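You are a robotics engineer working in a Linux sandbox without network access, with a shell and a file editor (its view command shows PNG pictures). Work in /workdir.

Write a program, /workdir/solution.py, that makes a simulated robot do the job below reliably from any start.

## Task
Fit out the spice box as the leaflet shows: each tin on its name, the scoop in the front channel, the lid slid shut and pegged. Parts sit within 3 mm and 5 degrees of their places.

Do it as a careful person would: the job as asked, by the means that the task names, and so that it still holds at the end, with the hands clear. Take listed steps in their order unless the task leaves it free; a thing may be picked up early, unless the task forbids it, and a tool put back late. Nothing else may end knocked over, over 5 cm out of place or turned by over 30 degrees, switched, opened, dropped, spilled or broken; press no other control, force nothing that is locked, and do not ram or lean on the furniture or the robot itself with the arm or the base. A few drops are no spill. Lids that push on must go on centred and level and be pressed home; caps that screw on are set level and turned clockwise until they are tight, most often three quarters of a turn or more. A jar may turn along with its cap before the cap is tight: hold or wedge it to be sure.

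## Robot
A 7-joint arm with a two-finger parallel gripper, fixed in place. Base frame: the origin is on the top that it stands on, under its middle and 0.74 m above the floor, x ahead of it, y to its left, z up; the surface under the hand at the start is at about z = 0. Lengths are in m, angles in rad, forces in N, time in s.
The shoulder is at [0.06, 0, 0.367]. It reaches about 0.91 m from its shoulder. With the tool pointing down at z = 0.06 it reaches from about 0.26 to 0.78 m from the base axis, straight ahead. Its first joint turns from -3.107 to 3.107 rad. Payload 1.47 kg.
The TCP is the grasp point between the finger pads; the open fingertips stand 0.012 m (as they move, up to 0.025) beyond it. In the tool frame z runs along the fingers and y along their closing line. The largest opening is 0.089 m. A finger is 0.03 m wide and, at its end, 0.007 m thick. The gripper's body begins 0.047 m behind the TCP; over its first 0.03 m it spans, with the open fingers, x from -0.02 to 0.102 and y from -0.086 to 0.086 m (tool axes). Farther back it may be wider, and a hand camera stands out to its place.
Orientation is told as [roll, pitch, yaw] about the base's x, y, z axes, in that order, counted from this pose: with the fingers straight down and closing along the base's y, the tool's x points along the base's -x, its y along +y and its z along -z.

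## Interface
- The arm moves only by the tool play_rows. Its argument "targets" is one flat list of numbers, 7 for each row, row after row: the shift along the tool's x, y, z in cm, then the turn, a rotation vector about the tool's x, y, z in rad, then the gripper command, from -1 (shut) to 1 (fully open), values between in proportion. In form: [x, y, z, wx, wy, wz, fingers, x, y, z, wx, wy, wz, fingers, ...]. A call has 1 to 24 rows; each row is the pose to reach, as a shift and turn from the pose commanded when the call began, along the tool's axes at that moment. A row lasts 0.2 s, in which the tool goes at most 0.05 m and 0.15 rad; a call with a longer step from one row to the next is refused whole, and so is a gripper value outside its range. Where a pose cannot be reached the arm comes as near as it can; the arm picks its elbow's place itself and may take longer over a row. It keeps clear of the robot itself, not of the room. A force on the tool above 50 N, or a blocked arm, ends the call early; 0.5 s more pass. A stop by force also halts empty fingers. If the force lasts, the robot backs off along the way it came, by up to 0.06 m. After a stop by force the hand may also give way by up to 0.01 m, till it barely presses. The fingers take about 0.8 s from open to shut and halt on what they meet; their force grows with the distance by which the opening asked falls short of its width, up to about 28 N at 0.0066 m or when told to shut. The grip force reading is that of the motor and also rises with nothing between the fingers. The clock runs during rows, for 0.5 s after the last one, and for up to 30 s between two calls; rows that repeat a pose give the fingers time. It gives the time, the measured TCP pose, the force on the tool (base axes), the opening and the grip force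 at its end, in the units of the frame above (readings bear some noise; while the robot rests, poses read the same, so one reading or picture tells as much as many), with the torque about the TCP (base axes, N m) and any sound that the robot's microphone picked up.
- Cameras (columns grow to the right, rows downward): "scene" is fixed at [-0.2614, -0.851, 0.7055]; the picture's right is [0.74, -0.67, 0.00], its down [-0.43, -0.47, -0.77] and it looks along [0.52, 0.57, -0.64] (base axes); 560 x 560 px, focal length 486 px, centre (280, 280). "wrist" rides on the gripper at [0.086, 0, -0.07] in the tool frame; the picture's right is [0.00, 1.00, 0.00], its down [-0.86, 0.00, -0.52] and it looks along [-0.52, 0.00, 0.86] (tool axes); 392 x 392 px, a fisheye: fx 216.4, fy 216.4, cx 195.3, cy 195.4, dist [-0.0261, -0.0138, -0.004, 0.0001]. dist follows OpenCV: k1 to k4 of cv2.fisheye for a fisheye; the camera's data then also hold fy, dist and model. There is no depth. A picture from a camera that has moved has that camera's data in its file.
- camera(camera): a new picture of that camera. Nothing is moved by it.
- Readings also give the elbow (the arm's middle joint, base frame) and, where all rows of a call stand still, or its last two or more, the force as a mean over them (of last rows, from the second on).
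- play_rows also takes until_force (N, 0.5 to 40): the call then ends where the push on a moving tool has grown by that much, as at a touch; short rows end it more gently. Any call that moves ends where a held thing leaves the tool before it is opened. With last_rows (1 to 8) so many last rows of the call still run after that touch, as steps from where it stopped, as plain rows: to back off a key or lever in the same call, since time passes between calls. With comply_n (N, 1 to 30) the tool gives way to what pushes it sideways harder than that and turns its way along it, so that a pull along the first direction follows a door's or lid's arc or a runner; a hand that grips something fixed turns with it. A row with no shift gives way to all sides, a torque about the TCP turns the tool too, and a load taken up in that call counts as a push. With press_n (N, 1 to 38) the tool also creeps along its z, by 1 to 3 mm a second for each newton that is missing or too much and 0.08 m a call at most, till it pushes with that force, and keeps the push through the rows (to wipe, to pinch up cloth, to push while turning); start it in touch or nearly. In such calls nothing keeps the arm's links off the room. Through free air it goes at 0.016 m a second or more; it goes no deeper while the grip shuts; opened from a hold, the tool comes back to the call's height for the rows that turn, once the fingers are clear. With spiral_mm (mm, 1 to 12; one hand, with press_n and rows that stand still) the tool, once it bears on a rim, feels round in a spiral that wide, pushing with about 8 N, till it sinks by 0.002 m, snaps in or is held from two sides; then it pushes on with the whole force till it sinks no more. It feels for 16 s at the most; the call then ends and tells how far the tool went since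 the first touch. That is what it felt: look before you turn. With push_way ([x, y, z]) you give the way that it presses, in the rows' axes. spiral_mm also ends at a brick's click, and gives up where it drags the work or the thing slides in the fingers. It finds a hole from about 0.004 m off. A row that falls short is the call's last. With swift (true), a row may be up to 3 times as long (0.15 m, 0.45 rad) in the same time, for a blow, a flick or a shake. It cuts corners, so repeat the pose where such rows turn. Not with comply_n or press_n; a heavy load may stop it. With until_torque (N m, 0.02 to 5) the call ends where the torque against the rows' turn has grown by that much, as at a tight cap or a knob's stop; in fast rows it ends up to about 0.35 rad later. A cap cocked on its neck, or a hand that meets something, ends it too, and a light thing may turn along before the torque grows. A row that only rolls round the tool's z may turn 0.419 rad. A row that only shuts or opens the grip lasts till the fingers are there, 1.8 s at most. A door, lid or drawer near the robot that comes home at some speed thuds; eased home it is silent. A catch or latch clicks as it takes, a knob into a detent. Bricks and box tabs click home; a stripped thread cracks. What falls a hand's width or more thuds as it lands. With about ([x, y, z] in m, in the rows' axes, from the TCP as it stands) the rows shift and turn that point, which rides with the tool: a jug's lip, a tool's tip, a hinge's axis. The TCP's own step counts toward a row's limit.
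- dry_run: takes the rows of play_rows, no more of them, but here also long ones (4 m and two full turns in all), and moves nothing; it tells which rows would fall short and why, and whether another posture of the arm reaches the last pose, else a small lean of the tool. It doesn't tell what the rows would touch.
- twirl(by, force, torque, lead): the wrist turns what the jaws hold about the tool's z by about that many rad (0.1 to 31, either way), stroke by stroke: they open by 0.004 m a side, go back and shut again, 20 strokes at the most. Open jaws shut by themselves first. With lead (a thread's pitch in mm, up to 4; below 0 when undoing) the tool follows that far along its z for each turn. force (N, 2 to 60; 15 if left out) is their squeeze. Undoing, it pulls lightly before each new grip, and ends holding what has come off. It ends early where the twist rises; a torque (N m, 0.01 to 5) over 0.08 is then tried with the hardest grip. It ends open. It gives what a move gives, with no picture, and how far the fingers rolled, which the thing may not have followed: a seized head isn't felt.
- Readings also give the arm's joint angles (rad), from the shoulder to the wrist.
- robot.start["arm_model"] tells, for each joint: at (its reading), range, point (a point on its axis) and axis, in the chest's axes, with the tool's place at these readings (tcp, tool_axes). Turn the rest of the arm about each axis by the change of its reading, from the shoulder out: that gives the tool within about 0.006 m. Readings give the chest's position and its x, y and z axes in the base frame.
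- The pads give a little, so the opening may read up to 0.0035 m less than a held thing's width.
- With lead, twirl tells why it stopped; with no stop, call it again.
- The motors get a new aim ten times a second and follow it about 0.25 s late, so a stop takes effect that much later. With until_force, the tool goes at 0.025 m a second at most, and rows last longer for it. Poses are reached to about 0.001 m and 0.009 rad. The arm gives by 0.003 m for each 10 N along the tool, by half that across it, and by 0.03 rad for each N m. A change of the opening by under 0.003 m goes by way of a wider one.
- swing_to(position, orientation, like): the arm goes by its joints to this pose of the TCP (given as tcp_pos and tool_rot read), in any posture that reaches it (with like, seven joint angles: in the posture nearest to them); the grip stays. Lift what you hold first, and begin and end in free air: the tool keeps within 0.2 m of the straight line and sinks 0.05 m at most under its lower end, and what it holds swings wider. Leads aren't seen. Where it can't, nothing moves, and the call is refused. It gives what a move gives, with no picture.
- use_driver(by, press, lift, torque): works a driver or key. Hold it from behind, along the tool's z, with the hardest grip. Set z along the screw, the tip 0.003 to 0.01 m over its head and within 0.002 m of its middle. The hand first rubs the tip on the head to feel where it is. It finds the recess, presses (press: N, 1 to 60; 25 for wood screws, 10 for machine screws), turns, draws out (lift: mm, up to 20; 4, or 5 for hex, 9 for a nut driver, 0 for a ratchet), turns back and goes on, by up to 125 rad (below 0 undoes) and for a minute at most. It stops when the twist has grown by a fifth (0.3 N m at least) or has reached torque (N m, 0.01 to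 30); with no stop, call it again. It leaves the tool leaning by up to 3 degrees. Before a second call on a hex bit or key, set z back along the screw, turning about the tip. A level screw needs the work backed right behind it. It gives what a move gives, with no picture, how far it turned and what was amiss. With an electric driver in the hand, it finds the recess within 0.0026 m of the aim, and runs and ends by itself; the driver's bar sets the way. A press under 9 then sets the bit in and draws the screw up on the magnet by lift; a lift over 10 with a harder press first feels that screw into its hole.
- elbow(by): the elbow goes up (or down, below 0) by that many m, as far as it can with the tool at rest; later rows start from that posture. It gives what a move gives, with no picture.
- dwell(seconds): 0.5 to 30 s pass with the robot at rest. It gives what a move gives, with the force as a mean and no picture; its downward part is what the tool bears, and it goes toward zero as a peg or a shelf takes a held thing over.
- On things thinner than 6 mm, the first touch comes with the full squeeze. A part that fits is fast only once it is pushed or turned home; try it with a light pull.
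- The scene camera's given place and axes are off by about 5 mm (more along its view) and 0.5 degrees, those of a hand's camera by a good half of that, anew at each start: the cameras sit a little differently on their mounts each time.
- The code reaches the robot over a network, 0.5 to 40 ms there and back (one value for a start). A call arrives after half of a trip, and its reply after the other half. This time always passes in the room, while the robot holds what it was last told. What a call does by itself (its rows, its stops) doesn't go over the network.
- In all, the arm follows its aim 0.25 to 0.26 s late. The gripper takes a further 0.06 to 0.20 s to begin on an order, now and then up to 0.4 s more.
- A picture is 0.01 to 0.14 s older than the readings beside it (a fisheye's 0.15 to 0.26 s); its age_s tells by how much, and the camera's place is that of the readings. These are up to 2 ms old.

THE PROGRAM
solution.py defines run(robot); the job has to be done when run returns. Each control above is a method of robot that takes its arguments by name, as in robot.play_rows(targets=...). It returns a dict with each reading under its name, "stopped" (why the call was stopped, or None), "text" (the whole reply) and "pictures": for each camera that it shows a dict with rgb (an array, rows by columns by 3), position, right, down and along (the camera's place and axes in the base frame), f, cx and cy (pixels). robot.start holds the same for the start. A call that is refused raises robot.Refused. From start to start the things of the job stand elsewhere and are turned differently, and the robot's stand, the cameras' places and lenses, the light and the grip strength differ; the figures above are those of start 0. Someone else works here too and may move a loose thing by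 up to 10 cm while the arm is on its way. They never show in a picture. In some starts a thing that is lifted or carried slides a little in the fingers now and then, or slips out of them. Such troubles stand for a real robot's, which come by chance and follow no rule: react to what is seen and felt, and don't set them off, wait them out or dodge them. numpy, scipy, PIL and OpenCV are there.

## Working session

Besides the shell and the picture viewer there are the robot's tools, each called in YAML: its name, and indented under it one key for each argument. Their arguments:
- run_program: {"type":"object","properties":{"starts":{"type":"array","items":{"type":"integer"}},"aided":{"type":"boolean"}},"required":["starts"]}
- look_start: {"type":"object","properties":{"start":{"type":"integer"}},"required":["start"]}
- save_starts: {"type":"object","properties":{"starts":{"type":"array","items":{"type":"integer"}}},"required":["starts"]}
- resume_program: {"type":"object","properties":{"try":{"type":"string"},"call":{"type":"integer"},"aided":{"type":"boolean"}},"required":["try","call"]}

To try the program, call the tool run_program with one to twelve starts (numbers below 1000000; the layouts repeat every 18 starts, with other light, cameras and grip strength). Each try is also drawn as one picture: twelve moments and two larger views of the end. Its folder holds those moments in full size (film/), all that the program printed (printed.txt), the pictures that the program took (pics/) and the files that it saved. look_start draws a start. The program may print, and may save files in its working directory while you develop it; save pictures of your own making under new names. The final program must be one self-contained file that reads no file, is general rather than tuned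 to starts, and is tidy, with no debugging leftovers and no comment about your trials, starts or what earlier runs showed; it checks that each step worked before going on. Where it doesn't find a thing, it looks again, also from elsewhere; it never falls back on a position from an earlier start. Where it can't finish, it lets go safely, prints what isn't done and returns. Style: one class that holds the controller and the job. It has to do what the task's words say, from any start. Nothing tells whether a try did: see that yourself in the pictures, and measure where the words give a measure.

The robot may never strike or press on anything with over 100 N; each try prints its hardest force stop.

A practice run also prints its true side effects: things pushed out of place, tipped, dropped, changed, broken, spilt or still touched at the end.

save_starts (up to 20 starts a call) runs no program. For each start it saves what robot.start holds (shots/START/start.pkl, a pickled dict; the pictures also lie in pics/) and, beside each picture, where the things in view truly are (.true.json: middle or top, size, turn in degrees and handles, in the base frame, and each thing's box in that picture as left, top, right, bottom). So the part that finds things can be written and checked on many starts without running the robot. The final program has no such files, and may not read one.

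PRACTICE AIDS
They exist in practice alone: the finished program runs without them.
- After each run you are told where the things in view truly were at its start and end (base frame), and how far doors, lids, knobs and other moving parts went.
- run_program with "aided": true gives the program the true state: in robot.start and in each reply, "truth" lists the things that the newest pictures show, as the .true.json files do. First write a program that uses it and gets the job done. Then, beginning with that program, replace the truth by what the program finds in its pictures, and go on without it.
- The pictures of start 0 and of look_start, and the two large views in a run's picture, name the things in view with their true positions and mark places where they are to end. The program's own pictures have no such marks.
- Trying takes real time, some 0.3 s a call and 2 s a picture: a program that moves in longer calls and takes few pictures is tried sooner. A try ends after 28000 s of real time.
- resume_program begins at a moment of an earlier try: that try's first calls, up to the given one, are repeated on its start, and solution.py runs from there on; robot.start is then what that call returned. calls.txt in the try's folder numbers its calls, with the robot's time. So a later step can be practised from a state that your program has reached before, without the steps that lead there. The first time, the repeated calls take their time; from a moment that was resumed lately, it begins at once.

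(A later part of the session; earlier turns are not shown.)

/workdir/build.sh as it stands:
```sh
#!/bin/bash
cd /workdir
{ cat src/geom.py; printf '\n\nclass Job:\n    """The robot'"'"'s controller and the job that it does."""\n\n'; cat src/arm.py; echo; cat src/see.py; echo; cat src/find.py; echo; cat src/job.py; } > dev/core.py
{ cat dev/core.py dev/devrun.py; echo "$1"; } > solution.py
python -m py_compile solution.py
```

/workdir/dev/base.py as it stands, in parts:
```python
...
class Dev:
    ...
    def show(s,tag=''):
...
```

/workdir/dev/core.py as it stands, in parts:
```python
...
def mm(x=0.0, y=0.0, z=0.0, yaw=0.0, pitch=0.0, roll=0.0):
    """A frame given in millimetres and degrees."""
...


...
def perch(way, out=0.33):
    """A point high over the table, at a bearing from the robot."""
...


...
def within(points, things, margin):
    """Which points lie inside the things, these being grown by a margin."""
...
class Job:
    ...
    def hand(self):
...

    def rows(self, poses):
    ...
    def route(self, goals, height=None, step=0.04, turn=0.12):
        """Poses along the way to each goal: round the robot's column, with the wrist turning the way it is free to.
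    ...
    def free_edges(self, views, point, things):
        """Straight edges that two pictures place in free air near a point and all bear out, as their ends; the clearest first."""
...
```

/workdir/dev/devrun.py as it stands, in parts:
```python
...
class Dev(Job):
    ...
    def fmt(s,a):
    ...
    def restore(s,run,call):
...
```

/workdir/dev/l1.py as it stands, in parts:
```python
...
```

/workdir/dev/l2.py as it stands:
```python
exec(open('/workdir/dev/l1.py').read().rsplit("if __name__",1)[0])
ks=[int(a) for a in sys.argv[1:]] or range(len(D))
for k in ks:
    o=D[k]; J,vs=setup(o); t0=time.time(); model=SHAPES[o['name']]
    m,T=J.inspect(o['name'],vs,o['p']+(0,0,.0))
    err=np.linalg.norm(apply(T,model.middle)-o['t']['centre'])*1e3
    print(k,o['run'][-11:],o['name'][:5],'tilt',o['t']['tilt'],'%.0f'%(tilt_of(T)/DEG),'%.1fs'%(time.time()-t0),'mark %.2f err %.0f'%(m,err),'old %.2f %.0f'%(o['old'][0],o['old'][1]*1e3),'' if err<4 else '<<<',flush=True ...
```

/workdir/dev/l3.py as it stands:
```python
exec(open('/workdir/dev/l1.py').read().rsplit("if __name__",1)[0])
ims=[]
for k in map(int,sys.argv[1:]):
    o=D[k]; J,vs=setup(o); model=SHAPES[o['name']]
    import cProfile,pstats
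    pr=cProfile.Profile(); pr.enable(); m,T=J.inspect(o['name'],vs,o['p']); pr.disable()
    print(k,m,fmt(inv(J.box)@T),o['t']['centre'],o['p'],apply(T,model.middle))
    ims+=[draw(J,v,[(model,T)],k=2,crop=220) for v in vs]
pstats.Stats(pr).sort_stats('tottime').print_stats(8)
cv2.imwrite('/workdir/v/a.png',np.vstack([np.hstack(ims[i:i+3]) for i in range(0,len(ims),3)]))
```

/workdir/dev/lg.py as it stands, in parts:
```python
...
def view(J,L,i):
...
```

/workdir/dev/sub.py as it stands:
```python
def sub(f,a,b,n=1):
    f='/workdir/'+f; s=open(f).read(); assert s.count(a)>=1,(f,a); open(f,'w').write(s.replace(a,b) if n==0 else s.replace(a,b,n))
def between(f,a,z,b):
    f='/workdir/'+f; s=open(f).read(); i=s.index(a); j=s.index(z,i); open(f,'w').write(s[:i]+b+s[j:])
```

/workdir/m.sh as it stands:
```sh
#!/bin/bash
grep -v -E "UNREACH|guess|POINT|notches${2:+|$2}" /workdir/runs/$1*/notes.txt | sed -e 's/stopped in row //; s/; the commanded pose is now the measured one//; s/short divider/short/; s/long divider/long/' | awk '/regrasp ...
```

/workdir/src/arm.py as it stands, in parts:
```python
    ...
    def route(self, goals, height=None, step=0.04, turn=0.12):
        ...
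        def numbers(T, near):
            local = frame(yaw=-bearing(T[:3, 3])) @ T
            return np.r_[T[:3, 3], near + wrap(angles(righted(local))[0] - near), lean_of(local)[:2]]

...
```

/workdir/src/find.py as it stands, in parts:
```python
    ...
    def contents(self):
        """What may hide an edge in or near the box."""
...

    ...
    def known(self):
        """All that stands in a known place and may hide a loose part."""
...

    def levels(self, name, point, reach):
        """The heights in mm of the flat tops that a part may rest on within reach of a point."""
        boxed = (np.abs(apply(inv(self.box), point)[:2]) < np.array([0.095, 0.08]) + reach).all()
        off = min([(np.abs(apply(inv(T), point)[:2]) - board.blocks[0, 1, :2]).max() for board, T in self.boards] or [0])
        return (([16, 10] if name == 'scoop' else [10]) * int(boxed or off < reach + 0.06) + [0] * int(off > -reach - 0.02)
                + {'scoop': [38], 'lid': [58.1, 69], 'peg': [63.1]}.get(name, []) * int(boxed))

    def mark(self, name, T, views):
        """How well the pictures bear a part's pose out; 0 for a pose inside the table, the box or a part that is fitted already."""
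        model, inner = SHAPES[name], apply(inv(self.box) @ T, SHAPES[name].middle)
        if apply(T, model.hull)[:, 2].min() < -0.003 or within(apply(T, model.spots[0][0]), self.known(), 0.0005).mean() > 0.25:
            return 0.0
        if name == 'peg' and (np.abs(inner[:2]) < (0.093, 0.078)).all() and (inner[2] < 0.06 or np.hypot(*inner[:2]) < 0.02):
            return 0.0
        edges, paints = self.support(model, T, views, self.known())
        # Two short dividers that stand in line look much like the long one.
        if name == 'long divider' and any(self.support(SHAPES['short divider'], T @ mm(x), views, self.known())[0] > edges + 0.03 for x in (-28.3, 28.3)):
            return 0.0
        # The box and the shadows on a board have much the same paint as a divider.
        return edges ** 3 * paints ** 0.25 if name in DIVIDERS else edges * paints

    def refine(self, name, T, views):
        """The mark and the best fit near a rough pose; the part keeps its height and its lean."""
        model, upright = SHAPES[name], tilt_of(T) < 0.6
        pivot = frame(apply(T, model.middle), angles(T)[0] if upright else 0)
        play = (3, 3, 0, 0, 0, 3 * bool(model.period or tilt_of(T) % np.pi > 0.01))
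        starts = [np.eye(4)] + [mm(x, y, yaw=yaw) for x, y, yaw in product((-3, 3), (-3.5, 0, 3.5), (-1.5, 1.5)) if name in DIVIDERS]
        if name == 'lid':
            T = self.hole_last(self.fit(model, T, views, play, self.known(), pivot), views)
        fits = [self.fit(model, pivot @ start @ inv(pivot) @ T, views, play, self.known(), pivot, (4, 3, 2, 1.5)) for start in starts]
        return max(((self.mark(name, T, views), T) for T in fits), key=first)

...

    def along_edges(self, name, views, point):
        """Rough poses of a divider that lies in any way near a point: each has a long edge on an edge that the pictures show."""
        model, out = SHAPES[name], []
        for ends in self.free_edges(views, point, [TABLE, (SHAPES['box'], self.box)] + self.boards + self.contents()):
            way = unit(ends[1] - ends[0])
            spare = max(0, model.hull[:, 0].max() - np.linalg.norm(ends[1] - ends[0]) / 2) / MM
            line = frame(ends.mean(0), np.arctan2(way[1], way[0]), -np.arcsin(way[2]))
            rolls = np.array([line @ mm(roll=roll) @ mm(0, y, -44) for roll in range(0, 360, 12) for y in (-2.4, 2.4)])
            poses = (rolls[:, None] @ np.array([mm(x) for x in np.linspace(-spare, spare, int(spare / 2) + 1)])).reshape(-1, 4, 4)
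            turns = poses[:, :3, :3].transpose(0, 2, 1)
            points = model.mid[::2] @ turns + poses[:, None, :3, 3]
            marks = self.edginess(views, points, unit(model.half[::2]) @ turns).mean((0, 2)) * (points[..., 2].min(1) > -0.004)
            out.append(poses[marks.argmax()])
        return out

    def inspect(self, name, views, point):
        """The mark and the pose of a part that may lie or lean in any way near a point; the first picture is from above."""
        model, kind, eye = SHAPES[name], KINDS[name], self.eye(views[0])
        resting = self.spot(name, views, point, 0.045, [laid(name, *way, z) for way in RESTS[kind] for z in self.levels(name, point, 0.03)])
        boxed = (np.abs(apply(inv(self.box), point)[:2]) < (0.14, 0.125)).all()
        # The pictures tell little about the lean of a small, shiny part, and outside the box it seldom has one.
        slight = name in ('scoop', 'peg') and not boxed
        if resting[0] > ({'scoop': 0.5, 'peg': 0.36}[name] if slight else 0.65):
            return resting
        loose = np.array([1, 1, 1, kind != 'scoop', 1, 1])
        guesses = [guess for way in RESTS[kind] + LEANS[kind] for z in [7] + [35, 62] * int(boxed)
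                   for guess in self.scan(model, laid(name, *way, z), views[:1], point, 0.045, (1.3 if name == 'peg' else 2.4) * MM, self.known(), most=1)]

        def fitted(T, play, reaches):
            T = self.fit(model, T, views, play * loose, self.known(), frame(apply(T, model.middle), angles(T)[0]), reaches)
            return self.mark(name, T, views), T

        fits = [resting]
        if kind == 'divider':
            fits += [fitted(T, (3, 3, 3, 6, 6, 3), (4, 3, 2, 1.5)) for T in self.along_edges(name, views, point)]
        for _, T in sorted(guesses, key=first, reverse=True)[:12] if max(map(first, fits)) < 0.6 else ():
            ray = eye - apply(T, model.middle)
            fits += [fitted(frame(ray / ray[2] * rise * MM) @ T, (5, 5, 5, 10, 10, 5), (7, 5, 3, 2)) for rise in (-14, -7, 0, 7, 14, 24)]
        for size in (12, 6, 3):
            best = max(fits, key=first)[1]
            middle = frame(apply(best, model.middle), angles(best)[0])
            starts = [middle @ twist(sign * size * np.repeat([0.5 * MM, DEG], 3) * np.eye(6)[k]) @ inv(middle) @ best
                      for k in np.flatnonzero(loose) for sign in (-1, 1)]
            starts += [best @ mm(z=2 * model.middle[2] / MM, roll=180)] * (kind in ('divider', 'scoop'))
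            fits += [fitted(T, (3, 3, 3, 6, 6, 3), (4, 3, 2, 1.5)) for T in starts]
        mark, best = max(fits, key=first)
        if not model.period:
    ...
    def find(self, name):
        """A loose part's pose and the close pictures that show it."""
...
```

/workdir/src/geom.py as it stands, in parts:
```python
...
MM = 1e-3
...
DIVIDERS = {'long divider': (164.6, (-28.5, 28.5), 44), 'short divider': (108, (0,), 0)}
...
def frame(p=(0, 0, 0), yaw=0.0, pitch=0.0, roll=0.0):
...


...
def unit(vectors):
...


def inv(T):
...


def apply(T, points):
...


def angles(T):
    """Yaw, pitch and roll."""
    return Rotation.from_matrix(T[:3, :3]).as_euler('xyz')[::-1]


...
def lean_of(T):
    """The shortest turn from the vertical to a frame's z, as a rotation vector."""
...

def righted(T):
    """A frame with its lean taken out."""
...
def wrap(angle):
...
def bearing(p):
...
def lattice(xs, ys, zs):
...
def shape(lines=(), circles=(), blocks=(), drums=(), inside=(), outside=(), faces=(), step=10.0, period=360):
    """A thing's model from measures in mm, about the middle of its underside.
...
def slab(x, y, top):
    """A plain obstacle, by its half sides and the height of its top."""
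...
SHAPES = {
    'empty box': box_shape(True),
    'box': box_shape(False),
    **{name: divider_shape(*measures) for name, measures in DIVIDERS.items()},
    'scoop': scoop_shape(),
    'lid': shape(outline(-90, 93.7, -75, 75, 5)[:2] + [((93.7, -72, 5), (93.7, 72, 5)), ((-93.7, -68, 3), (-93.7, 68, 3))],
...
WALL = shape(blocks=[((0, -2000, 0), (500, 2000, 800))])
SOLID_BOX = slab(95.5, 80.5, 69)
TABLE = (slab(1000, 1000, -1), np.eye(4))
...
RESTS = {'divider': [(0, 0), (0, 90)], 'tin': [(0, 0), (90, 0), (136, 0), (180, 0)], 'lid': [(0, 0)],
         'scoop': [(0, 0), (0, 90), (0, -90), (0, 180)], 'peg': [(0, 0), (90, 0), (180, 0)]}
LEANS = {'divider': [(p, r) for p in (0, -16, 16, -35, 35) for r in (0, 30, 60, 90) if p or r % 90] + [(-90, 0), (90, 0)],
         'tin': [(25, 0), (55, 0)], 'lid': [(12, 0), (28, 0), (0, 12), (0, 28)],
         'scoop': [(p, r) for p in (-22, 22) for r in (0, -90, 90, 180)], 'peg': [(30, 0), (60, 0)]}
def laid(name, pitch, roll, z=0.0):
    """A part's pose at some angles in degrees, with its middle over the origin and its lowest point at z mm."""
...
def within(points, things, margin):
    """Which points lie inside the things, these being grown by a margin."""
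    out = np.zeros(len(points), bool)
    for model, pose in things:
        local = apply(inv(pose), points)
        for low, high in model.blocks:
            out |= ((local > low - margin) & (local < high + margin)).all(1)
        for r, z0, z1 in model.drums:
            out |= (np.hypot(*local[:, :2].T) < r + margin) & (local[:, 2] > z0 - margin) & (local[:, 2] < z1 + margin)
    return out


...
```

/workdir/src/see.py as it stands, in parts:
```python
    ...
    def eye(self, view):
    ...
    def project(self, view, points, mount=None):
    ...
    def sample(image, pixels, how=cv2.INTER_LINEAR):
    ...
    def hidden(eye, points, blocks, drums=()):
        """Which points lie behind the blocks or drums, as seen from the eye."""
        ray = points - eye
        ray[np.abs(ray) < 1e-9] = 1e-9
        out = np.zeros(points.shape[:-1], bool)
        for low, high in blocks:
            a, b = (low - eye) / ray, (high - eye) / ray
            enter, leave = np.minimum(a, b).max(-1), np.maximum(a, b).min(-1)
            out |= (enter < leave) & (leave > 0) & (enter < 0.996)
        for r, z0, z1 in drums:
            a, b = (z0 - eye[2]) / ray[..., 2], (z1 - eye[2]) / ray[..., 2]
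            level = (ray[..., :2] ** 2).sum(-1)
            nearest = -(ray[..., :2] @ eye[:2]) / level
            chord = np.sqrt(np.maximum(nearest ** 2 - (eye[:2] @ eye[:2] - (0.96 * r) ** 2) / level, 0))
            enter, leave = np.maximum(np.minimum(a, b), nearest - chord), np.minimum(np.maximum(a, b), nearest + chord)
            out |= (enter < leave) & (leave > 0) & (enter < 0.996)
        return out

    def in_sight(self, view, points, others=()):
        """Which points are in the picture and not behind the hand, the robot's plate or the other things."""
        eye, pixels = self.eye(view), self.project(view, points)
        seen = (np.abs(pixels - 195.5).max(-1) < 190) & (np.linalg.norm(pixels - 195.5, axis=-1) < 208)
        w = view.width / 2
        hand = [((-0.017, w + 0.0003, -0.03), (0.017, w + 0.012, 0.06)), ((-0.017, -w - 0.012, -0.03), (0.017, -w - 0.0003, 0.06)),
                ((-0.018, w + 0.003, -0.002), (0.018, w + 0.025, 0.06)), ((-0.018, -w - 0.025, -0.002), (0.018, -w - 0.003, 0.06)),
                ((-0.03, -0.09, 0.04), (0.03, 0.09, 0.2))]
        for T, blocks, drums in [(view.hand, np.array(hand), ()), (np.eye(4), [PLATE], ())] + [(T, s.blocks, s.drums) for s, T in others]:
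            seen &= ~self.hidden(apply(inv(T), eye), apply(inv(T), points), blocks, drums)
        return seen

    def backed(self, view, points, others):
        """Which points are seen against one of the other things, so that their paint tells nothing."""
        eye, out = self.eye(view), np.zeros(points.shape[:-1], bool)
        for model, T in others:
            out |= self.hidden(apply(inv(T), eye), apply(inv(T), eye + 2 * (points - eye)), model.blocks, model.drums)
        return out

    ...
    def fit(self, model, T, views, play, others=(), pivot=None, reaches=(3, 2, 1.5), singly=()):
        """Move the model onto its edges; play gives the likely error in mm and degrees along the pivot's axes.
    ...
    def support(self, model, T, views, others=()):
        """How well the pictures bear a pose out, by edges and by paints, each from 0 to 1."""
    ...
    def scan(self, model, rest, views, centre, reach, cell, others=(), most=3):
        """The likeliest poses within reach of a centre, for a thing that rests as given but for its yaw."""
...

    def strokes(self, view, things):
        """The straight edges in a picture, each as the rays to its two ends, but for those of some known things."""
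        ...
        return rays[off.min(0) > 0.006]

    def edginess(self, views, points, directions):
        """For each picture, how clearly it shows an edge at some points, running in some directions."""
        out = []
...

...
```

View /workdir/v/a.png

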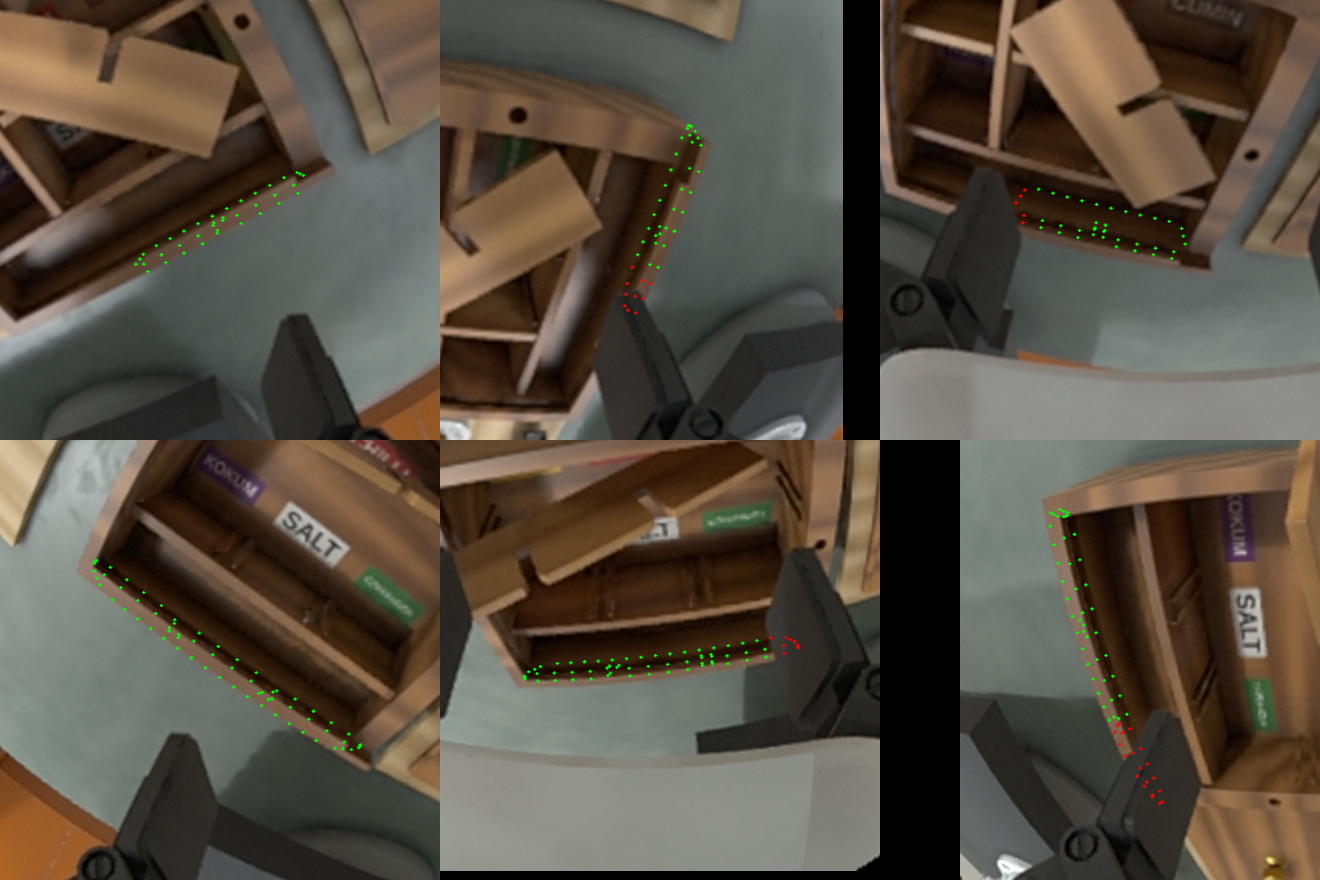

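```bash
cd /workdir && python - <<'EOF'
exec(open('/workdir/dev/sub.py').read())
between('src/see.py',"        ray = points - eye\n        ray[np.abs","    def in_sight(",'''        ray = np.ascontiguousarray((points - eye).reshape(-1, 3).T)
        ray[np.abs(ray) < 1e-9] = 1e-9
        cuts = (np.reshape(blocks, (-1, 2, 3)) - eye)[..., None] / ray
        enter, leave = np.minimum(cuts[:, 0], cuts[:, 1]).max(1), np.maximum(cuts[:, 0], cuts[:, 1]).min(1)
        out = ((enter < leave) & (leave > 0) & (enter < 0.996)).any(0)
        for r, z0, z1 in drums:
            a, b = (z0 - eye[2]) / ray[2], (z1 - eye[2]) / ray[2]
            level = ray[0] ** 2 + ray[1] ** 2
            nearest = -(eye[:2] @ ray[:2]) / level
            chord = np.sqrt(np.maximum(nearest ** 2 - (eye[:2] @ eye[:2] - (0.96 * r) ** 2) / level, 0))
            enter, leave = np.maximum(np.minimum(a, b), nearest - chord), np.minimum(np.maximum(a, b), nearest + chord)
            out |= (enter < leave) & (leave > 0) & (enter < 0.996)
        return out.reshape(points.shape[:-1])

''')
sub('src/see.py',"            seen &= ~self.hidden(apply(inv(T), eye), apply(inv(T), points), blocks, drums)","            seen &= ~self.hidden(local(T, eye), local(T, points), blocks, drums)")
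sub('src/see.py',"self.hidden(apply(inv(T), eye), apply(inv(T), eye + 2 * (points - eye)), model.blocks","self.hidden(local(T, eye), local(T, eye + 2 * (points - eye)), model.blocks")
sub('src/geom.py','''def angles(T):''','''def local(T, points):
    """Points in a frame's own axes."""
    return (points - T[:3, 3]) @ T[:3, :3]


def angles(T):''')
sub('src/geom.py','''        local = apply(inv(pose), points)
        for low, high in model.blocks:
            out |= ((local > low - margin) & (local < high + margin)).all(1)
        for r, z0, z1 in model.drums:
            out |= (np.hypot(*local[:, :2].T) < r + margin) & (local[:, 2] > z0 - margin) & (local[:, 2] < z1 + margin)''','''        p = local(pose, points)
        for low, high in model.blocks:
            out |= ((p > low - margin) & (p < high + margin)).all(1)
        for r, z0, z1 in model.drums:
            out |= (np.hypot(*p[:, :2].T) < r + margin) & (p[:, 2] > z0 - margin) & (p[:, 2] < z1 + margin)''')
sub('src/arm.py','''            local = frame(yaw=-bearing(T[:3, 3])) @ T
            return np.r_[T[:3, 3], near + wrap(angles(righted(local))[0] - near), lean_of(local)[:2]]''','''            ahead = frame(yaw=-bearing(T[:3, 3])) @ T
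            return np.r_[T[:3, 3], near + wrap(angles(righted(ahead))[0] - near), lean_of(ahead)[:2]]''')
import re
for f in ('see','find','job','arm'):
    s=open(f'/workdir/src/{f}.py').read()
    s=re.sub(r'apply\(inv\(([\w.]+)\), ',r'local(\1, ',s)
    open(f'/workdir/src/{f}.py','w').write(s)
between('src/see.py',"    def strokes(","    def edginess(",'''    def foreign(self, view, ends, things):
        """Which straight pieces, given by their ends, are seen right on an edge of some known things."""
        corners = np.array([apply(T, lattice(*block.T)) for model, T in things for block in model.blocks])
        edges = corners[:, [(i, i + k) for i in range(8) for k in (1, 2, 4) if not i & k]].reshape(-1, 2, 3)
        edges, rays = unit(edges - self.eye(view)), unit(ends - self.eye(view))
        normals = unit(np.cross(edges[:, 0], edges[:, 1]))
        between = (rays.mean(1) @ np.cross(normals, edges[:, 0]).T > 0) & (rays.mean(1) @ np.cross(edges[:, 1], normals).T > 0)
        return (between & (np.abs(rays @ normals.T).max(1) < 0.006)).any(1)

    def strokes(self, view, things):
        """The straight edges in a picture, each as the rays to its two ends, but for those of some known things."""
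        camera, ticks = view.camera @ self.mount, np.arange(-1.5, 1.5, 0.005)
        flat = self.sample(view.rgb, self.project(view, apply(camera, lattice(ticks, ticks, [1]).reshape(len(ticks), -1, 3))), cv2.INTER_CUBIC)
        ends = cv2.createLineSegmentDetector().detect((22 * np.sqrt(flat[..., 0].clip(0, 134))).astype(np.uint8))[0].reshape(-1, 2, 2)
        ends = ends[np.linalg.norm(ends[:, 0] - ends[:, 1], axis=1) > 14]
        ends = apply(camera, np.dstack([ticks[0] + 0.005 * ends[..., ::-1], np.ones((len(ends), 2))]))
        return unit(ends[~self.foreign(view, ends, things)] - self.eye(view))

''')
sub('src/find.py','''        edges, paints = self.support(model, T, views, self.known())
        # Two short''','''        edges, paints = self.support(model, T, views, self.known())
        if name not in DIVIDERS:
            return edges * paints
        # Two short''')
between('src/find.py',"        # The box and the shadows on a board","    def refine(",'''        # The box and the shadows on a board have much the same paint as a divider, and the box has edges that it might borrow.
        pieces = apply(T, model.mid[:, None] + model.half[:, None] * [[-1], [1]])
        borrowed = np.mean([self.foreign(view, pieces, self.woodwork()) for view in views])
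        self.dbg = borrowed
        return edges ** 3 * paints ** 0.25 * np.interp(borrowed, (0.25, 0.6), (1, 0.3))

''')
sub('src/find.py',"[TABLE, (SHAPES['box'], self.box)] + self.boards + self.contents()):","[TABLE] + self.woodwork() + self.boards):")
sub('src/find.py','''    def levels(self''','''    def woodwork(self):
        """The box, the mouth of its groove and the parts in it."""
        return [(SHAPES['box'], self.box), (GROOVE, self.box)] + self.contents()

    def levels(self''')
sub('src/geom.py',"SOLID_BOX = slab(","GROOVE = shape(blocks=[((-86.6, y, 58), (95, y, 64.5)) for y in (-71.6, 71.6)])\nSOLID_BOX = slab(")
between('src/find.py',"        guesses = [guess for way in RESTS[kind] + LEANS","        for size in (12, 6, 3):",'''
        def fitted(T, play, reaches):
            T = self.fit(model, T, views, play * loose, self.known(), frame(apply(T, model.middle), angles(T)[0]), reaches)
            return self.mark(name, T, views), T

        fits = [resting]
        if kind == 'divider':
            fits += [fitted(T, (3, 3, 3, 6, 6, 3), (4, 3, 2, 1.5)) for T in self.along_edges(name, views, point)]
        ways = RESTS[kind] + LEANS[kind] if kind != 'divider' or max(map(first, fits)) < 0.5 else []
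        guesses = [guess for way in ways for z in [7] + [35, 62] * int(boxed)
                   for guess in self.scan(model, laid(name, *way, z), views[:1], point, 0.045, (1.3 if name == 'peg' else 2.4) * MM, self.known(), most=1)]
        for _, T in sorted(guesses, key=first, reverse=True)[:12]:
            ray = eye - apply(T, model.middle)
            fits += [fitted(frame(ray / ray[2] * rise * MM) @ T, (5, 5, 5, 10, 10, 5), (7, 5, 3, 2)) for rise in (-14, -7, 0, 7, 14, 24)]
''')
sub('dev/l2.py',"'' if err<4","'b %.2f'%(J.mark(o['name'],T,vs),J.dbg)[1],'' if err<4")
EOF
grep -n "local" src/*.py | grep -v "local(" ; ./build.sh; (python dev/l2.py 14 2 37 9 11 17 28 31 36 > /tmp/a.txt &  python dev/l2.py 18 38 8 16 19 22 27 30 34 > /tmp/b.txt; wait); cat /tmp/a.txt /tmp/b.txt | sort -n
```

```text
2 038_start50 long  tilt 180 180 41.0s mark 0.56 err 7 old 0.56 5 b 0.04 <<<
8 039_start10 short tilt 90 90 10.3s mark 0.54 err 1 old 0.14 52 b 0.03 
9 039_start10 short tilt 90 89 9.2s mark 0.74 err 1 old 0.17 87 b 0.06 
11 039_start10 short tilt 90 90 25.4s mark 0.44 err 1 old 0.15 20 b 0.01 
14 039_start10 short tilt 90 89 10.1s mark 0.52 err 1 old 0.52 1 b 0.05 
16 039_start11 long  tilt 25 25 13.3s mark 0.62 err 2 old 0.26 58 b 0.02 
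17 039_start11 long  tilt 25 25 14.3s mark 0.65 err 2 old 0.16 55 b 0.04 
18 039_start11 long  tilt 25 62 39.1s mark 0.19 err 134 old 0.21 60 b 0.00 <<<
19 039_start15 long  tilt 24 24 42.2s mark 0.43 err 1 old 0.43 1 b 0.00 
22 /039_start3 short tilt 21 21 8.9s mark 0.63 err 1 old 0.63 1 b 0.12 
27 039_start43 long  tilt 23 23 13.6s mark 0.63 err 1 old 0.25 13 b 0.01 
28 039_start43 long  tilt 23 23 43.0s mark 0.50 err 1 old 0.11 67 b 0.03 
30 039_start43 long  tilt 85 85 44.2s mark 0.43 err 1 old 0.42 1 b 0.01 
31 039_start43 long  tilt 85 85 13.8s mark 0.60 err 1 old 0.14 85 b 0.01 
34 039_start43 short tilt 0 1 17.7s mark 0.48 err 1 old 0.24 12 b 0.00 
36 039_start43 short tilt 90 90 26.7s mark 0.46 err 1 old 0.19 42 b 0.05 
37 039_start43 short tilt 90 70 24.9s mark 0.21 err 65 old 0.22 37 b 0.33 <<<
38 039_start43 short tilt 90 66 26.9s mark 0.31 err 67 old 0.26 39 b 0.33 <<<
```

```bash
cd /workdir && python dev/l3.py 18 37 2 | cut -c1-170 | grep -v '^$' | head -3; python -c "
import cv2;a=cv2.imread('/workdir/v/a.png');cv2.imwrite('/workdir/v/a.png',cv2.resize(a,None,fx=.7,fy=.7,interpolation=cv2.INTER_AREA))"
```

```text
18 0.19388186346119898 <89.6 44.1 79.8|-6.1 61.5 -12.0> [0.35, 0.243, 0.064] [0.35246742 0.22917129 0.        ] [0.3525428  0.11164577 0.09011067]
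37 0.21407586365219794 <55.3 -53.9 44.5|-46.5 53.8 -54.4> [0.233, 0.218, 0.064] [0.28312454 0.22172629 0.        ] [0.19380779 0.16718578 0.0521037 ]
2 0.5593272149562836 <-8.3 8.7 53.6|162.7 0.1 -179.6> [0.28, 0.242, 0.032] [0.28049814 0.23698513 0.        ] [0.2801229  0.24870428 0.03155714]
```

View /workdir/v/a.png

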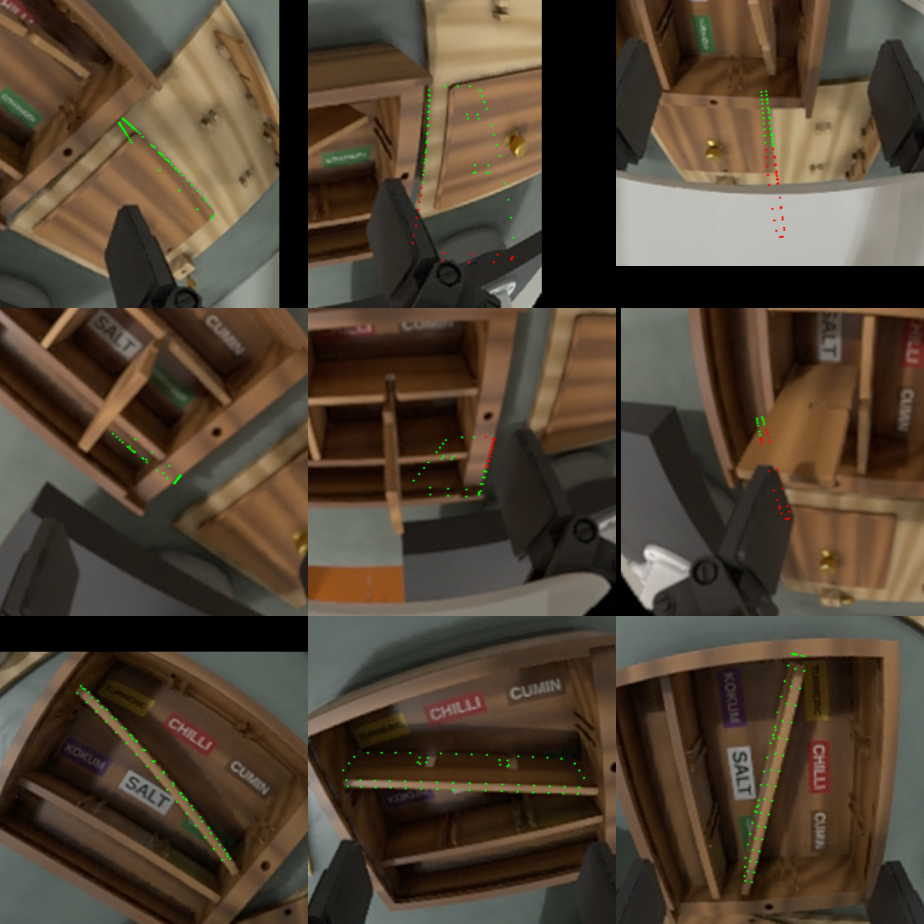

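```bash
cd /workdir && python - <<'EOF'
exec(open('/workdir/dev/sub.py').read())
between('src/find.py',"    def along_edges(","    def inspect(",'''    def along_edges(self, name, views, point):
        """Rough poses of a divider that lies in any way near a point: each has one of its edges on an edge that the pictures show."""
        model, half, out = SHAPES[name], DIVIDERS[name][0] / 2, []
        for ends in self.free_edges(views, point, [TABLE] + self.woodwork() + self.boards):
            way, seen = unit(ends[1] - ends[0]), np.linalg.norm(ends[1] - ends[0]) / 2 / MM
            line = frame(ends.mean(0), np.arctan2(way[1], way[0]), -np.arcsin(way[2]))
            for spare, edge in [(half - seen, mm(z=-44))] + [(22 - seen, mm(pitch=90) @ mm(half, 0, -22))] * int(seen < 25):
                rolls = np.array([line @ mm(roll=roll) @ mm(y=y) @ edge for roll in range(0, 360, 12) for y in (-2.4, 2.4)])
                slides = np.array([mm(*way * x) for x in np.linspace(-1, 1, int(max(spare, 0) / 2) + 1) * max(spare, 0)])
                poses = (slides[:, None] @ rolls).reshape(-1, 4, 4)
                turns = poses[:, :3, :3].transpose(0, 2, 1)
                points = model.mid[::2] @ turns + poses[:, None, :3, 3]
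                marks = self.edginess(views, points, unit(model.half[::2]) @ turns).mean((0, 2)) * (points[..., 2].min(1) > -0.004)
                out.append(poses[marks.argmax()])
        return out

''')
sub('src/find.py','''        self.dbg = borrowed
        return edges ** 3 * paints ** 0.25 * np.interp(borrowed, (0.25, 0.6), (1, 0.3))''','''        sunk = within(apply(T, model.mid), self.known(), -0.0015).mean()
        return edges ** 3 * paints ** 0.25 * np.interp(borrowed, (0.2, 0.6), (1, 0.3)) * np.interp(sunk, (0, 0.1), (1, 0.6))''')
sub('dev/l2.py',"'b %.2f'%(J.mark(o['name'],T,vs),J.dbg)[1],","")
sub('src/find.py',"max(map(first, fits)) < 0.5 else","max(map(first, fits)) < 0.4 else")
EOF
./build.sh; (timeout 570 python dev/l2.py $(seq 38 -2 0) > /tmp/a.txt &  timeout 570 python dev/l2.py $(seq 39 -2 0) > /tmp/b.txt; wait); cat /tmp/a.txt /tmp/b.txt | sort -n | awk '{print $1,$3,$5,$6,$7,$9,$11,$15}' | paste - - | column -t
```

```text
bash: column: command not found
```

```bash
cat /tmp/a.txt /tmp/b.txt | sort -n | awk '{print $1,$3,$5,$6,$7,$9,$11,$15}' | paste - - -
```

```text
0 long 90 91 26.4s 0.47 1 	1 long 118 118 15.0s 0.48 1 	2 long 180 180 41.8s 0.57 1 
3 short 106 5 7.8s 0.55 89 <<<	4 short 90 90 13.6s 0.57 1 	5 short 90 89 9.0s 0.63 1 
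6 short 90 90 9.4s 0.52 1 	7 short 90 89 8.9s 0.53 1 	8 short 90 90 11.2s 0.54 1 
9 short 90 89 9.9s 0.74 1 	10 short 90 90 12.9s 0.53 1 	11 short 90 90 9.1s 0.44 1 
12 short 90 90 12.2s 0.52 1 	13 short 0 3 9.7s 0.57 2 	14 short 90 89 9.7s 0.52 1 
15 short 0 0 9.1s 0.63 1 	16 long 25 25 12.8s 0.62 2 	17 long 25 25 14.1s 0.65 2 
18 long 25 62 34.7s 0.19 134 <<<	19 long 24 24 12.3s 0.43 1 	20 long 24 24 14.7s 0.63 1 
21 long 80 83 26.1s 0.58 1 	22 short 21 21 10.5s 0.63 1 	23 short 93 94 10.2s 0.52 2 
24 short 0 0 8.7s 0.61 2 	25 short 90 89 10.9s 0.57 2 	26 short 0 1 8.8s 0.60 2 
27 long 23 23 13.9s 0.63 1 	28 long 23 23 43.3s 0.50 1 	29 long 23 23 13.9s 0.52 1 
30 long 85 85 42.7s 0.43 1 	31 long 85 85 13.9s 0.60 1 	32 long 85 84 40.6s 0.51 2 
33 long 0 1 14.3s 0.67 1 	34 short 0 1 9.4s 0.47 1 	35 short 0 0 10.1s 0.55 1 
36 short 90 90 26.5s 0.46 1 	37 short 90 71 25.9s 0.17 65 <<<	38 short 90 64 25.6s 0.26 67 <<<
39 short 89 88 9.6s 0.59 2 		
```

```bash
cd /workdir && ./m.sh 039_start15 | tail -8; ./m.sh 039_start1 2>/dev/null | head -0; grep -v -E "UNREACH|guess|POINT|notches|regrasp" runs/039_start1/notes.txt | tail -22 | cut -c1-220; tail -n 12 runs/039_start15/calls.txt | cut -c1-200
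```

```text
 612 c341 v43 laid <293.5 140.9 53.0|76.5 -77.7 91.0> q [-1.4  0.8  0.9  2.8  1.1  0.6 -3.1]
 621 c347 v43 TROUBLE the arm did not get to [0.316 0.136 0.17 ]: it fell short
 624 c351 v43 TROUBLE the arm did not get to [0.27  0.185 0.22 ]: it fell short
 627 c355 v43 TROUBLE the arm did not get to [0.27  0.185 0.22 ]: it fell short
 629 c357 v43 TROUBLE the arm did not get to [0.316 0.136 0.17 ]: it fell short
 632 c361 v43 TROUBLE the arm did not get to [0.27  0.185 0.22 ]: it fell short
 635 c365 v43 TROUBLE the arm did not get to [0.27  0.185 0.22 ]: it fell short
 636 c367 v43 TROUBLE the arm did not get to [0.316 0.136 0.17 ]: it fell short
1263 c601 v139 spot short divider 0.1 <281.2 -132.3 10.0|85.0 0.0 0.0>
1279 c610 v142 spot short divider 0.14 <253.0 -57.0 12.4|86.4 0.0 90.0>
1279 c610 v142 inspect short divider 0.18 <252.0 -56.1 11.7|88.5 4.7 100.9>
1308 c619 v145 spot short divider 0.21 <248.6 -139.3 12.4|87.3 0.0 90.0>
1308 c619 v145 inspect short divider 0.28 <248.9 -139.2 14.8|87.2 -0.0 86.1>
1405 c663 v157 spot short divider 0.84 <559.7 -115.9 2.4|-0.1 0.0 90.0>
1405 c663 v157 FOUND [ 0.3 -0.1  0.6] tilt 90/90 inbox [266. 263.   3.]
1417 c665 v157 STOP stopped in row 13: the arm was blocked (hand on something outside); the commanded pose is now the measured one <585.9 -139.0 355.1|-177.1 -27.5 -1.5> q [-0.4  0.8  0.3  0.8 -0.3  2.  -0.2]
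1417 c665 v157 TROUBLE the arm did not get to [ 0.59  -0.138  0.353]: stopped in row 13: the arm was blocked (hand on something outside); the commanded pose is now the measured one
1418 c666 v157 STOP stopped in row 2: the arm was blocked (hand on something outside); the commanded pose is now the measured one <585.4 -139.2 355.9|-177.1 -27.5 -1.6> q [-0.4  0.8  0.3  0.8 -0.3  2.  -0.2]
1432 c674 v159 spot short divider 0.28 <291.9 -73.9 10.0|87.6 0.0 0.0>
1432 c674 v159 spot short divider 0.27 <292.2 -111.6 10.0|87.0 0.0 0.0>
1437 c677 v160 spot short divider 0.11 <281.8 -132.7 10.0|83.3 0.0 0.0>
1437 c677 v160 spot short divider 0.1 <281.1 -132.4 10.0|85.2 0.0 0.0>
1452 c686 v163 spot short divider 0.16 <252.3 -66.9 12.4|86.9 0.0 90.0>
1452 c686 v163 inspect short divider 0.2 <295.8 -65.6 9.9|87.9 3.1 -87.7>
1478 c695 v166 spot short divider 0.21 <248.6 -139.7 12.4|87.4 0.0 90.0>
1478 c695 v166 inspect short divider 0.27 <249.0 -139.2 14.4|86.9 -0.5 85.8>
1570 c736 v178 spot short divider 0.78 <559.8 -115.9 2.4|-0.1 0.0 90.0>
1570 c736 v178 FOUND [ 0.2 -0.1  0.6] tilt 90/90 inbox [266. 263.   3.]
1582 c738 v178 STOP stopped in row 13: the arm was blocked (hand on something outside); the commanded pose is now the measured one <583.0 -137.1 357.2|-177.3 -28.2 -1.4> q [-0.3  0.8  0.3  0.8 -0.3  2.1 -0.2]
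1582 c738 v178 TROUBLE the arm did not get to [ 0.59  -0.138  0.353]: stopped in row 13: the arm was blocked (hand on something outside); the commanded pose is now the measured one
356 628.0 s play_rows
357 628.8 s play_rows
358 629.5 s play_rows
359 630.2 s play_rows
360 631.0 s play_rows
361 631.7 s play_rows
362 632.5 s play_rows
363 633.2 s play_rows
364 634.0 s play_rows
365 634.7 s play_rows
366 635.5 s play_rows
367 636.2 s play_rows
```

```bash
cd /workdir && ./build.sh && { cat dev/core.py dev/devrun.py; cat <<'EOF'
def run(robot):
    J=Dev(robot); J.restore('039_start15',347); J.opening=J.state['width']
    def show(w): print(w,J.fmt(J.hand),np.round(J.state['joint angles'],2),np.round(J.state['elbow'],2))
    show('start')
    def dry(w,goals,h=None):
        r=robot.dry_run(targets=J.rows(J.route(goals,h,0.1,0.4))); print(w,r['text'][:330])
    dry('up',[mm(z=120)@J.hand]); dry('right',[mm(z=60)@righted(J.hand)],0.2)
    for a in (-40,40): dry('twist%d'%a,[J.hand@mm(yaw=a)])
    J.state=robot.elbow(by=0.3); show('elbow'); print(J.state['text'][:200])
    dry('up',[mm(z=120)@J.hand]); dry('right',[mm(z=60)@righted(J.hand)],0.2)
    print([ (j['range']) for j in robot.start['arm_model']['joints']] if 'arm_model' in robot.start and 'joints' in robot.start['arm_model'] else '')
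EOF
} > solution.py; sed -n 338,348p runs/039_start15/calls.txt | tr '\n' ';'
```

```text
338 609.3 s play_rows;339 610.2 s play_rows;340 611.2 s play_rows;341 612.1 s play_rows;342 613.1 s play_rows;343 614.0 s play_rows;344 615.1 s play_rows;345 615.9 s play_rows;346 619.4 s play_rows;347 621.1 s play_rows;348 621.8 s play_rows;
```

resume_program:
  try: "039_start15"
  call: 347
  aided: true

```text
start 15: the program ran to its end; ended at 625 s after 7 calls; force stops 0; side effects: none; picture: runs/040_start15/film.png
truly, at the start (base frame, m): spice box middle [0.293, 0.242, 0.035], turned -103.0 degrees; long divider middle [0.359, -0.041, 0.032], turned -92.0 degrees; short divider middle [0.421, 0.028, 0.032], turned -92.0 degrees; short divider middle [0.417, -0.112, 0.032], turned -92.0 degrees; turmeric tin middle [0.278, 0.53, 0.033], turned -61.0 degrees; chilli tin middle [0.379, 0.469, 0.033], turned -79.0 degrees; cumin tin middle [0.26, 0.61, 0.033], turned -70.0 degrees; kokum tin middle [0.361, 0.549, 0.033], turned -88.0 degrees; salt tin middle [0.296, 0.45, 0.033], turned -52.0 degrees; coriander tin middle [0.343, 0.629, 0.033], turned -97.0 degrees; spice scoop middle [0.195, 0.512, 0.022], turned -77.0 degrees; sliding lid middle [0.223, -0.013, 0.024], turned -92.0 degrees; lid peg middle [0.199, -0.2, 0.018], turned 178.0 degrees; tin board middle [0.288, 0.532, 0.008], turned -77.0 degrees; spice box leaflet middle [0.575, 0.338, 0.133], turned -91.0 degrees
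truly, at the end (base frame, m): spice box middle [0.293, 0.242, 0.035], turned -103.0 degrees; long divider middle [0.31, 0.243, 0.032], turned -103.0 degrees; short divider middle [0.315, 0.136, 0.053], turned 77.0 degrees; short divider middle [0.417, -0.112, 0.032], turned -92.0 degrees; turmeric tin middle [0.278, 0.53, 0.033], turned -61.0 degrees; chilli tin middle [0.379, 0.469, 0.033], turned -79.0 degrees; cumin tin middle [0.26, 0.61, 0.033], turned -70.0 degrees; kokum tin middle [0.361, 0.549, 0.033], turned -88.0 degrees; salt tin middle [0.296, 0.45, 0.033], turned -52.0 degrees; coriander tin middle [0.343, 0.629, 0.033], turned -97.0 degrees; spice scoop middle [0.195, 0.512, 0.022], turned -77.0 degrees; sliding lid middle [0.223, -0.013, 0.024], turned -92.0 degrees; divider board middle [0.294, -0.039, 0.016], turned -92.0 degrees; spice box leaflet middle [0.575, 0.338, 0.133], turned -91.0 degrees
start <304.4 83.3 160.1|-112.2 46.8 -7.5> [-2.59  1.96  1.08  2.96 -1.45  1.37 -0.82] [-0.14 -0.18  0.23]
up would fall short: row 1, 2 (row 1: the arm would meet the robot's body; short by 0.06 m and 0.0 rad; another posture of the arm reaches the last pose)
right would fall short: row 1, 2, 3, 4 (row 1: the arm would meet the robot's body; short by 0.04 m and 0.0 rad; another posture of the arm reaches the last pose)
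twist-40 every row is in reach
twist40 every row is in reach
elbow <304.4 83.4 160.1|-112.1 46.8 -7.5> [-2.59  1.96  1.08  2.96 -1.45  1.38 -0.82] [-0.14 -0.18  0.23]
t: 625.0
tcp_pos: [0.3044, 0.0834, 0.1601]
tool_rot: [-0.131, 0.817, -1.956]
ft_force: [-0.3, 0.3, 0.5]
ft_torque: [-0.02, 0.01, -0.02]
width: 0.0887
finger_force: 0.0
joint angles: [-2.588, 1.957, 1.
up would fall short: row 1, 2 (row 1: the arm would meet the robot's body; short by 0.06 m and 0.0 rad; another posture of the arm reaches the last pose)
right would fall short: row 1, 2, 3, 4 (row 1: the arm would meet the robot's body; short by 0.04 m and 0.0 rad; another posture of the arm reaches the last pose)
```

```bash
cd /workdir && { cat dev/core.py dev/devrun.py; cat <<'EOF'
def run(robot):
    J=Dev(robot); J.restore('039_start15',347); J.opening=J.state['width']
    def show(w): print(w,J.fmt(J.hand),np.round(J.state['joint angles'],2),np.round(J.state['elbow'],2))
    def dry(w,goals,h=None):
        r=robot.dry_run(targets=J.rows(J.route(goals,h,0.04,0.4))); print(w,r['text'][:120])
    for s in ((80,20,0),(80,20,50),(0,80,0),(0,-80,0),(0,80,60),(0,-80,60),(60,60,60)): dry(str(s),[mm(*s)@J.hand])
    for way in (0.3,0.6,0):
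        try:
            J.state=robot.swing_to(position=[float(v) for v in perch(way)], orientation=[0, 0, float(wrap(way + np.pi))],like=[way, -0.5, 0, 2.4, 0, 1.2, 0]); show('swung'); break
        except robot.Refused as e: print(e)
EOF
} > solution.py
```

```text
(no output)
```

resume_program:
  try: "039_start15"
  call: 347

```text
start 15: the program ran to its end; ended at 628 s after 8 calls; force stops 0; side effects: none; picture: runs/041_start15/film.png
truly, at the start (base frame, m): spice box middle [0.293, 0.242, 0.035], turned -103.0 degrees; long divider middle [0.359, -0.041, 0.032], turned -92.0 degrees; short divider middle [0.421, 0.028, 0.032], turned -92.0 degrees; short divider middle [0.417, -0.112, 0.032], turned -92.0 degrees; turmeric tin middle [0.278, 0.53, 0.033], turned -61.0 degrees; chilli tin middle [0.379, 0.469, 0.033], turned -79.0 degrees; cumin tin middle [0.26, 0.61, 0.033], turned -70.0 degrees; kokum tin middle [0.361, 0.549, 0.033], turned -88.0 degrees; salt tin middle [0.296, 0.45, 0.033], turned -52.0 degrees; coriander tin middle [0.343, 0.629, 0.033], turned -97.0 degrees; spice scoop middle [0.195, 0.512, 0.022], turned -77.0 degrees; sliding lid middle [0.223, -0.013, 0.024], turned -92.0 degrees; lid peg middle [0.199, -0.2, 0.018], turned 178.0 degrees; tin board middle [0.288, 0.532, 0.008], turned -77.0 degrees; spice box leaflet middle [0.575, 0.338, 0.133], turned -91.0 degrees
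truly, at the end (base frame, m): spice box middle [0.293, 0.242, 0.035], turned -103.0 degrees; long divider middle [0.31, 0.243, 0.032], turned -103.0 degrees; short divider middle [0.315, 0.136, 0.053], turned 77.0 degrees; short divider middle [0.417, -0.112, 0.032], turned -92.0 degrees; turmeric tin middle [0.278, 0.53, 0.033], turned -61.0 degrees; chilli tin middle [0.379, 0.469, 0.033], turned -79.0 degrees; cumin tin middle [0.26, 0.61, 0.033], turned -70.0 degrees; kokum tin middle [0.361, 0.549, 0.033], turned -88.0 degrees; salt tin middle [0.296, 0.45, 0.033], turned -52.0 degrees; coriander tin middle [0.343, 0.629, 0.033], turned -97.0 degrees; spice scoop middle [0.195, 0.512, 0.022], turned -77.0 degrees; sliding lid middle [0.223, -0.013, 0.024], turned -92.0 degrees; divider board middle [0.294, -0.039, 0.016], turned -92.0 degrees; spice box leaflet middle [0.575, 0.338, 0.133], turned -91.0 degrees
(80, 20, 0) every row is in reach
(80, 20, 50) every row is in reach
(0, 80, 0) would fall short: row 1, 2 (row 1: the arm would meet the robot's body; short by 0.04 m and 0.017 rad; another posture o
(0, -80, 0) every row is in reach
(0, 80, 60) would fall short: row 1, 2, 3 (row 1: the arm would meet the robot's body; short by 0.034 m and 0.017 rad; another postu
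(0, -80, 60) every row is in reach
(60, 60, 60) every row is in reach
swung <375.5 97.3 360.2|-162.7 0.0 0.0> [ 0.29 -0.5   0.01  2.41  0.    1.23 -0.01] [-0.03 -0.03  0.65]
```

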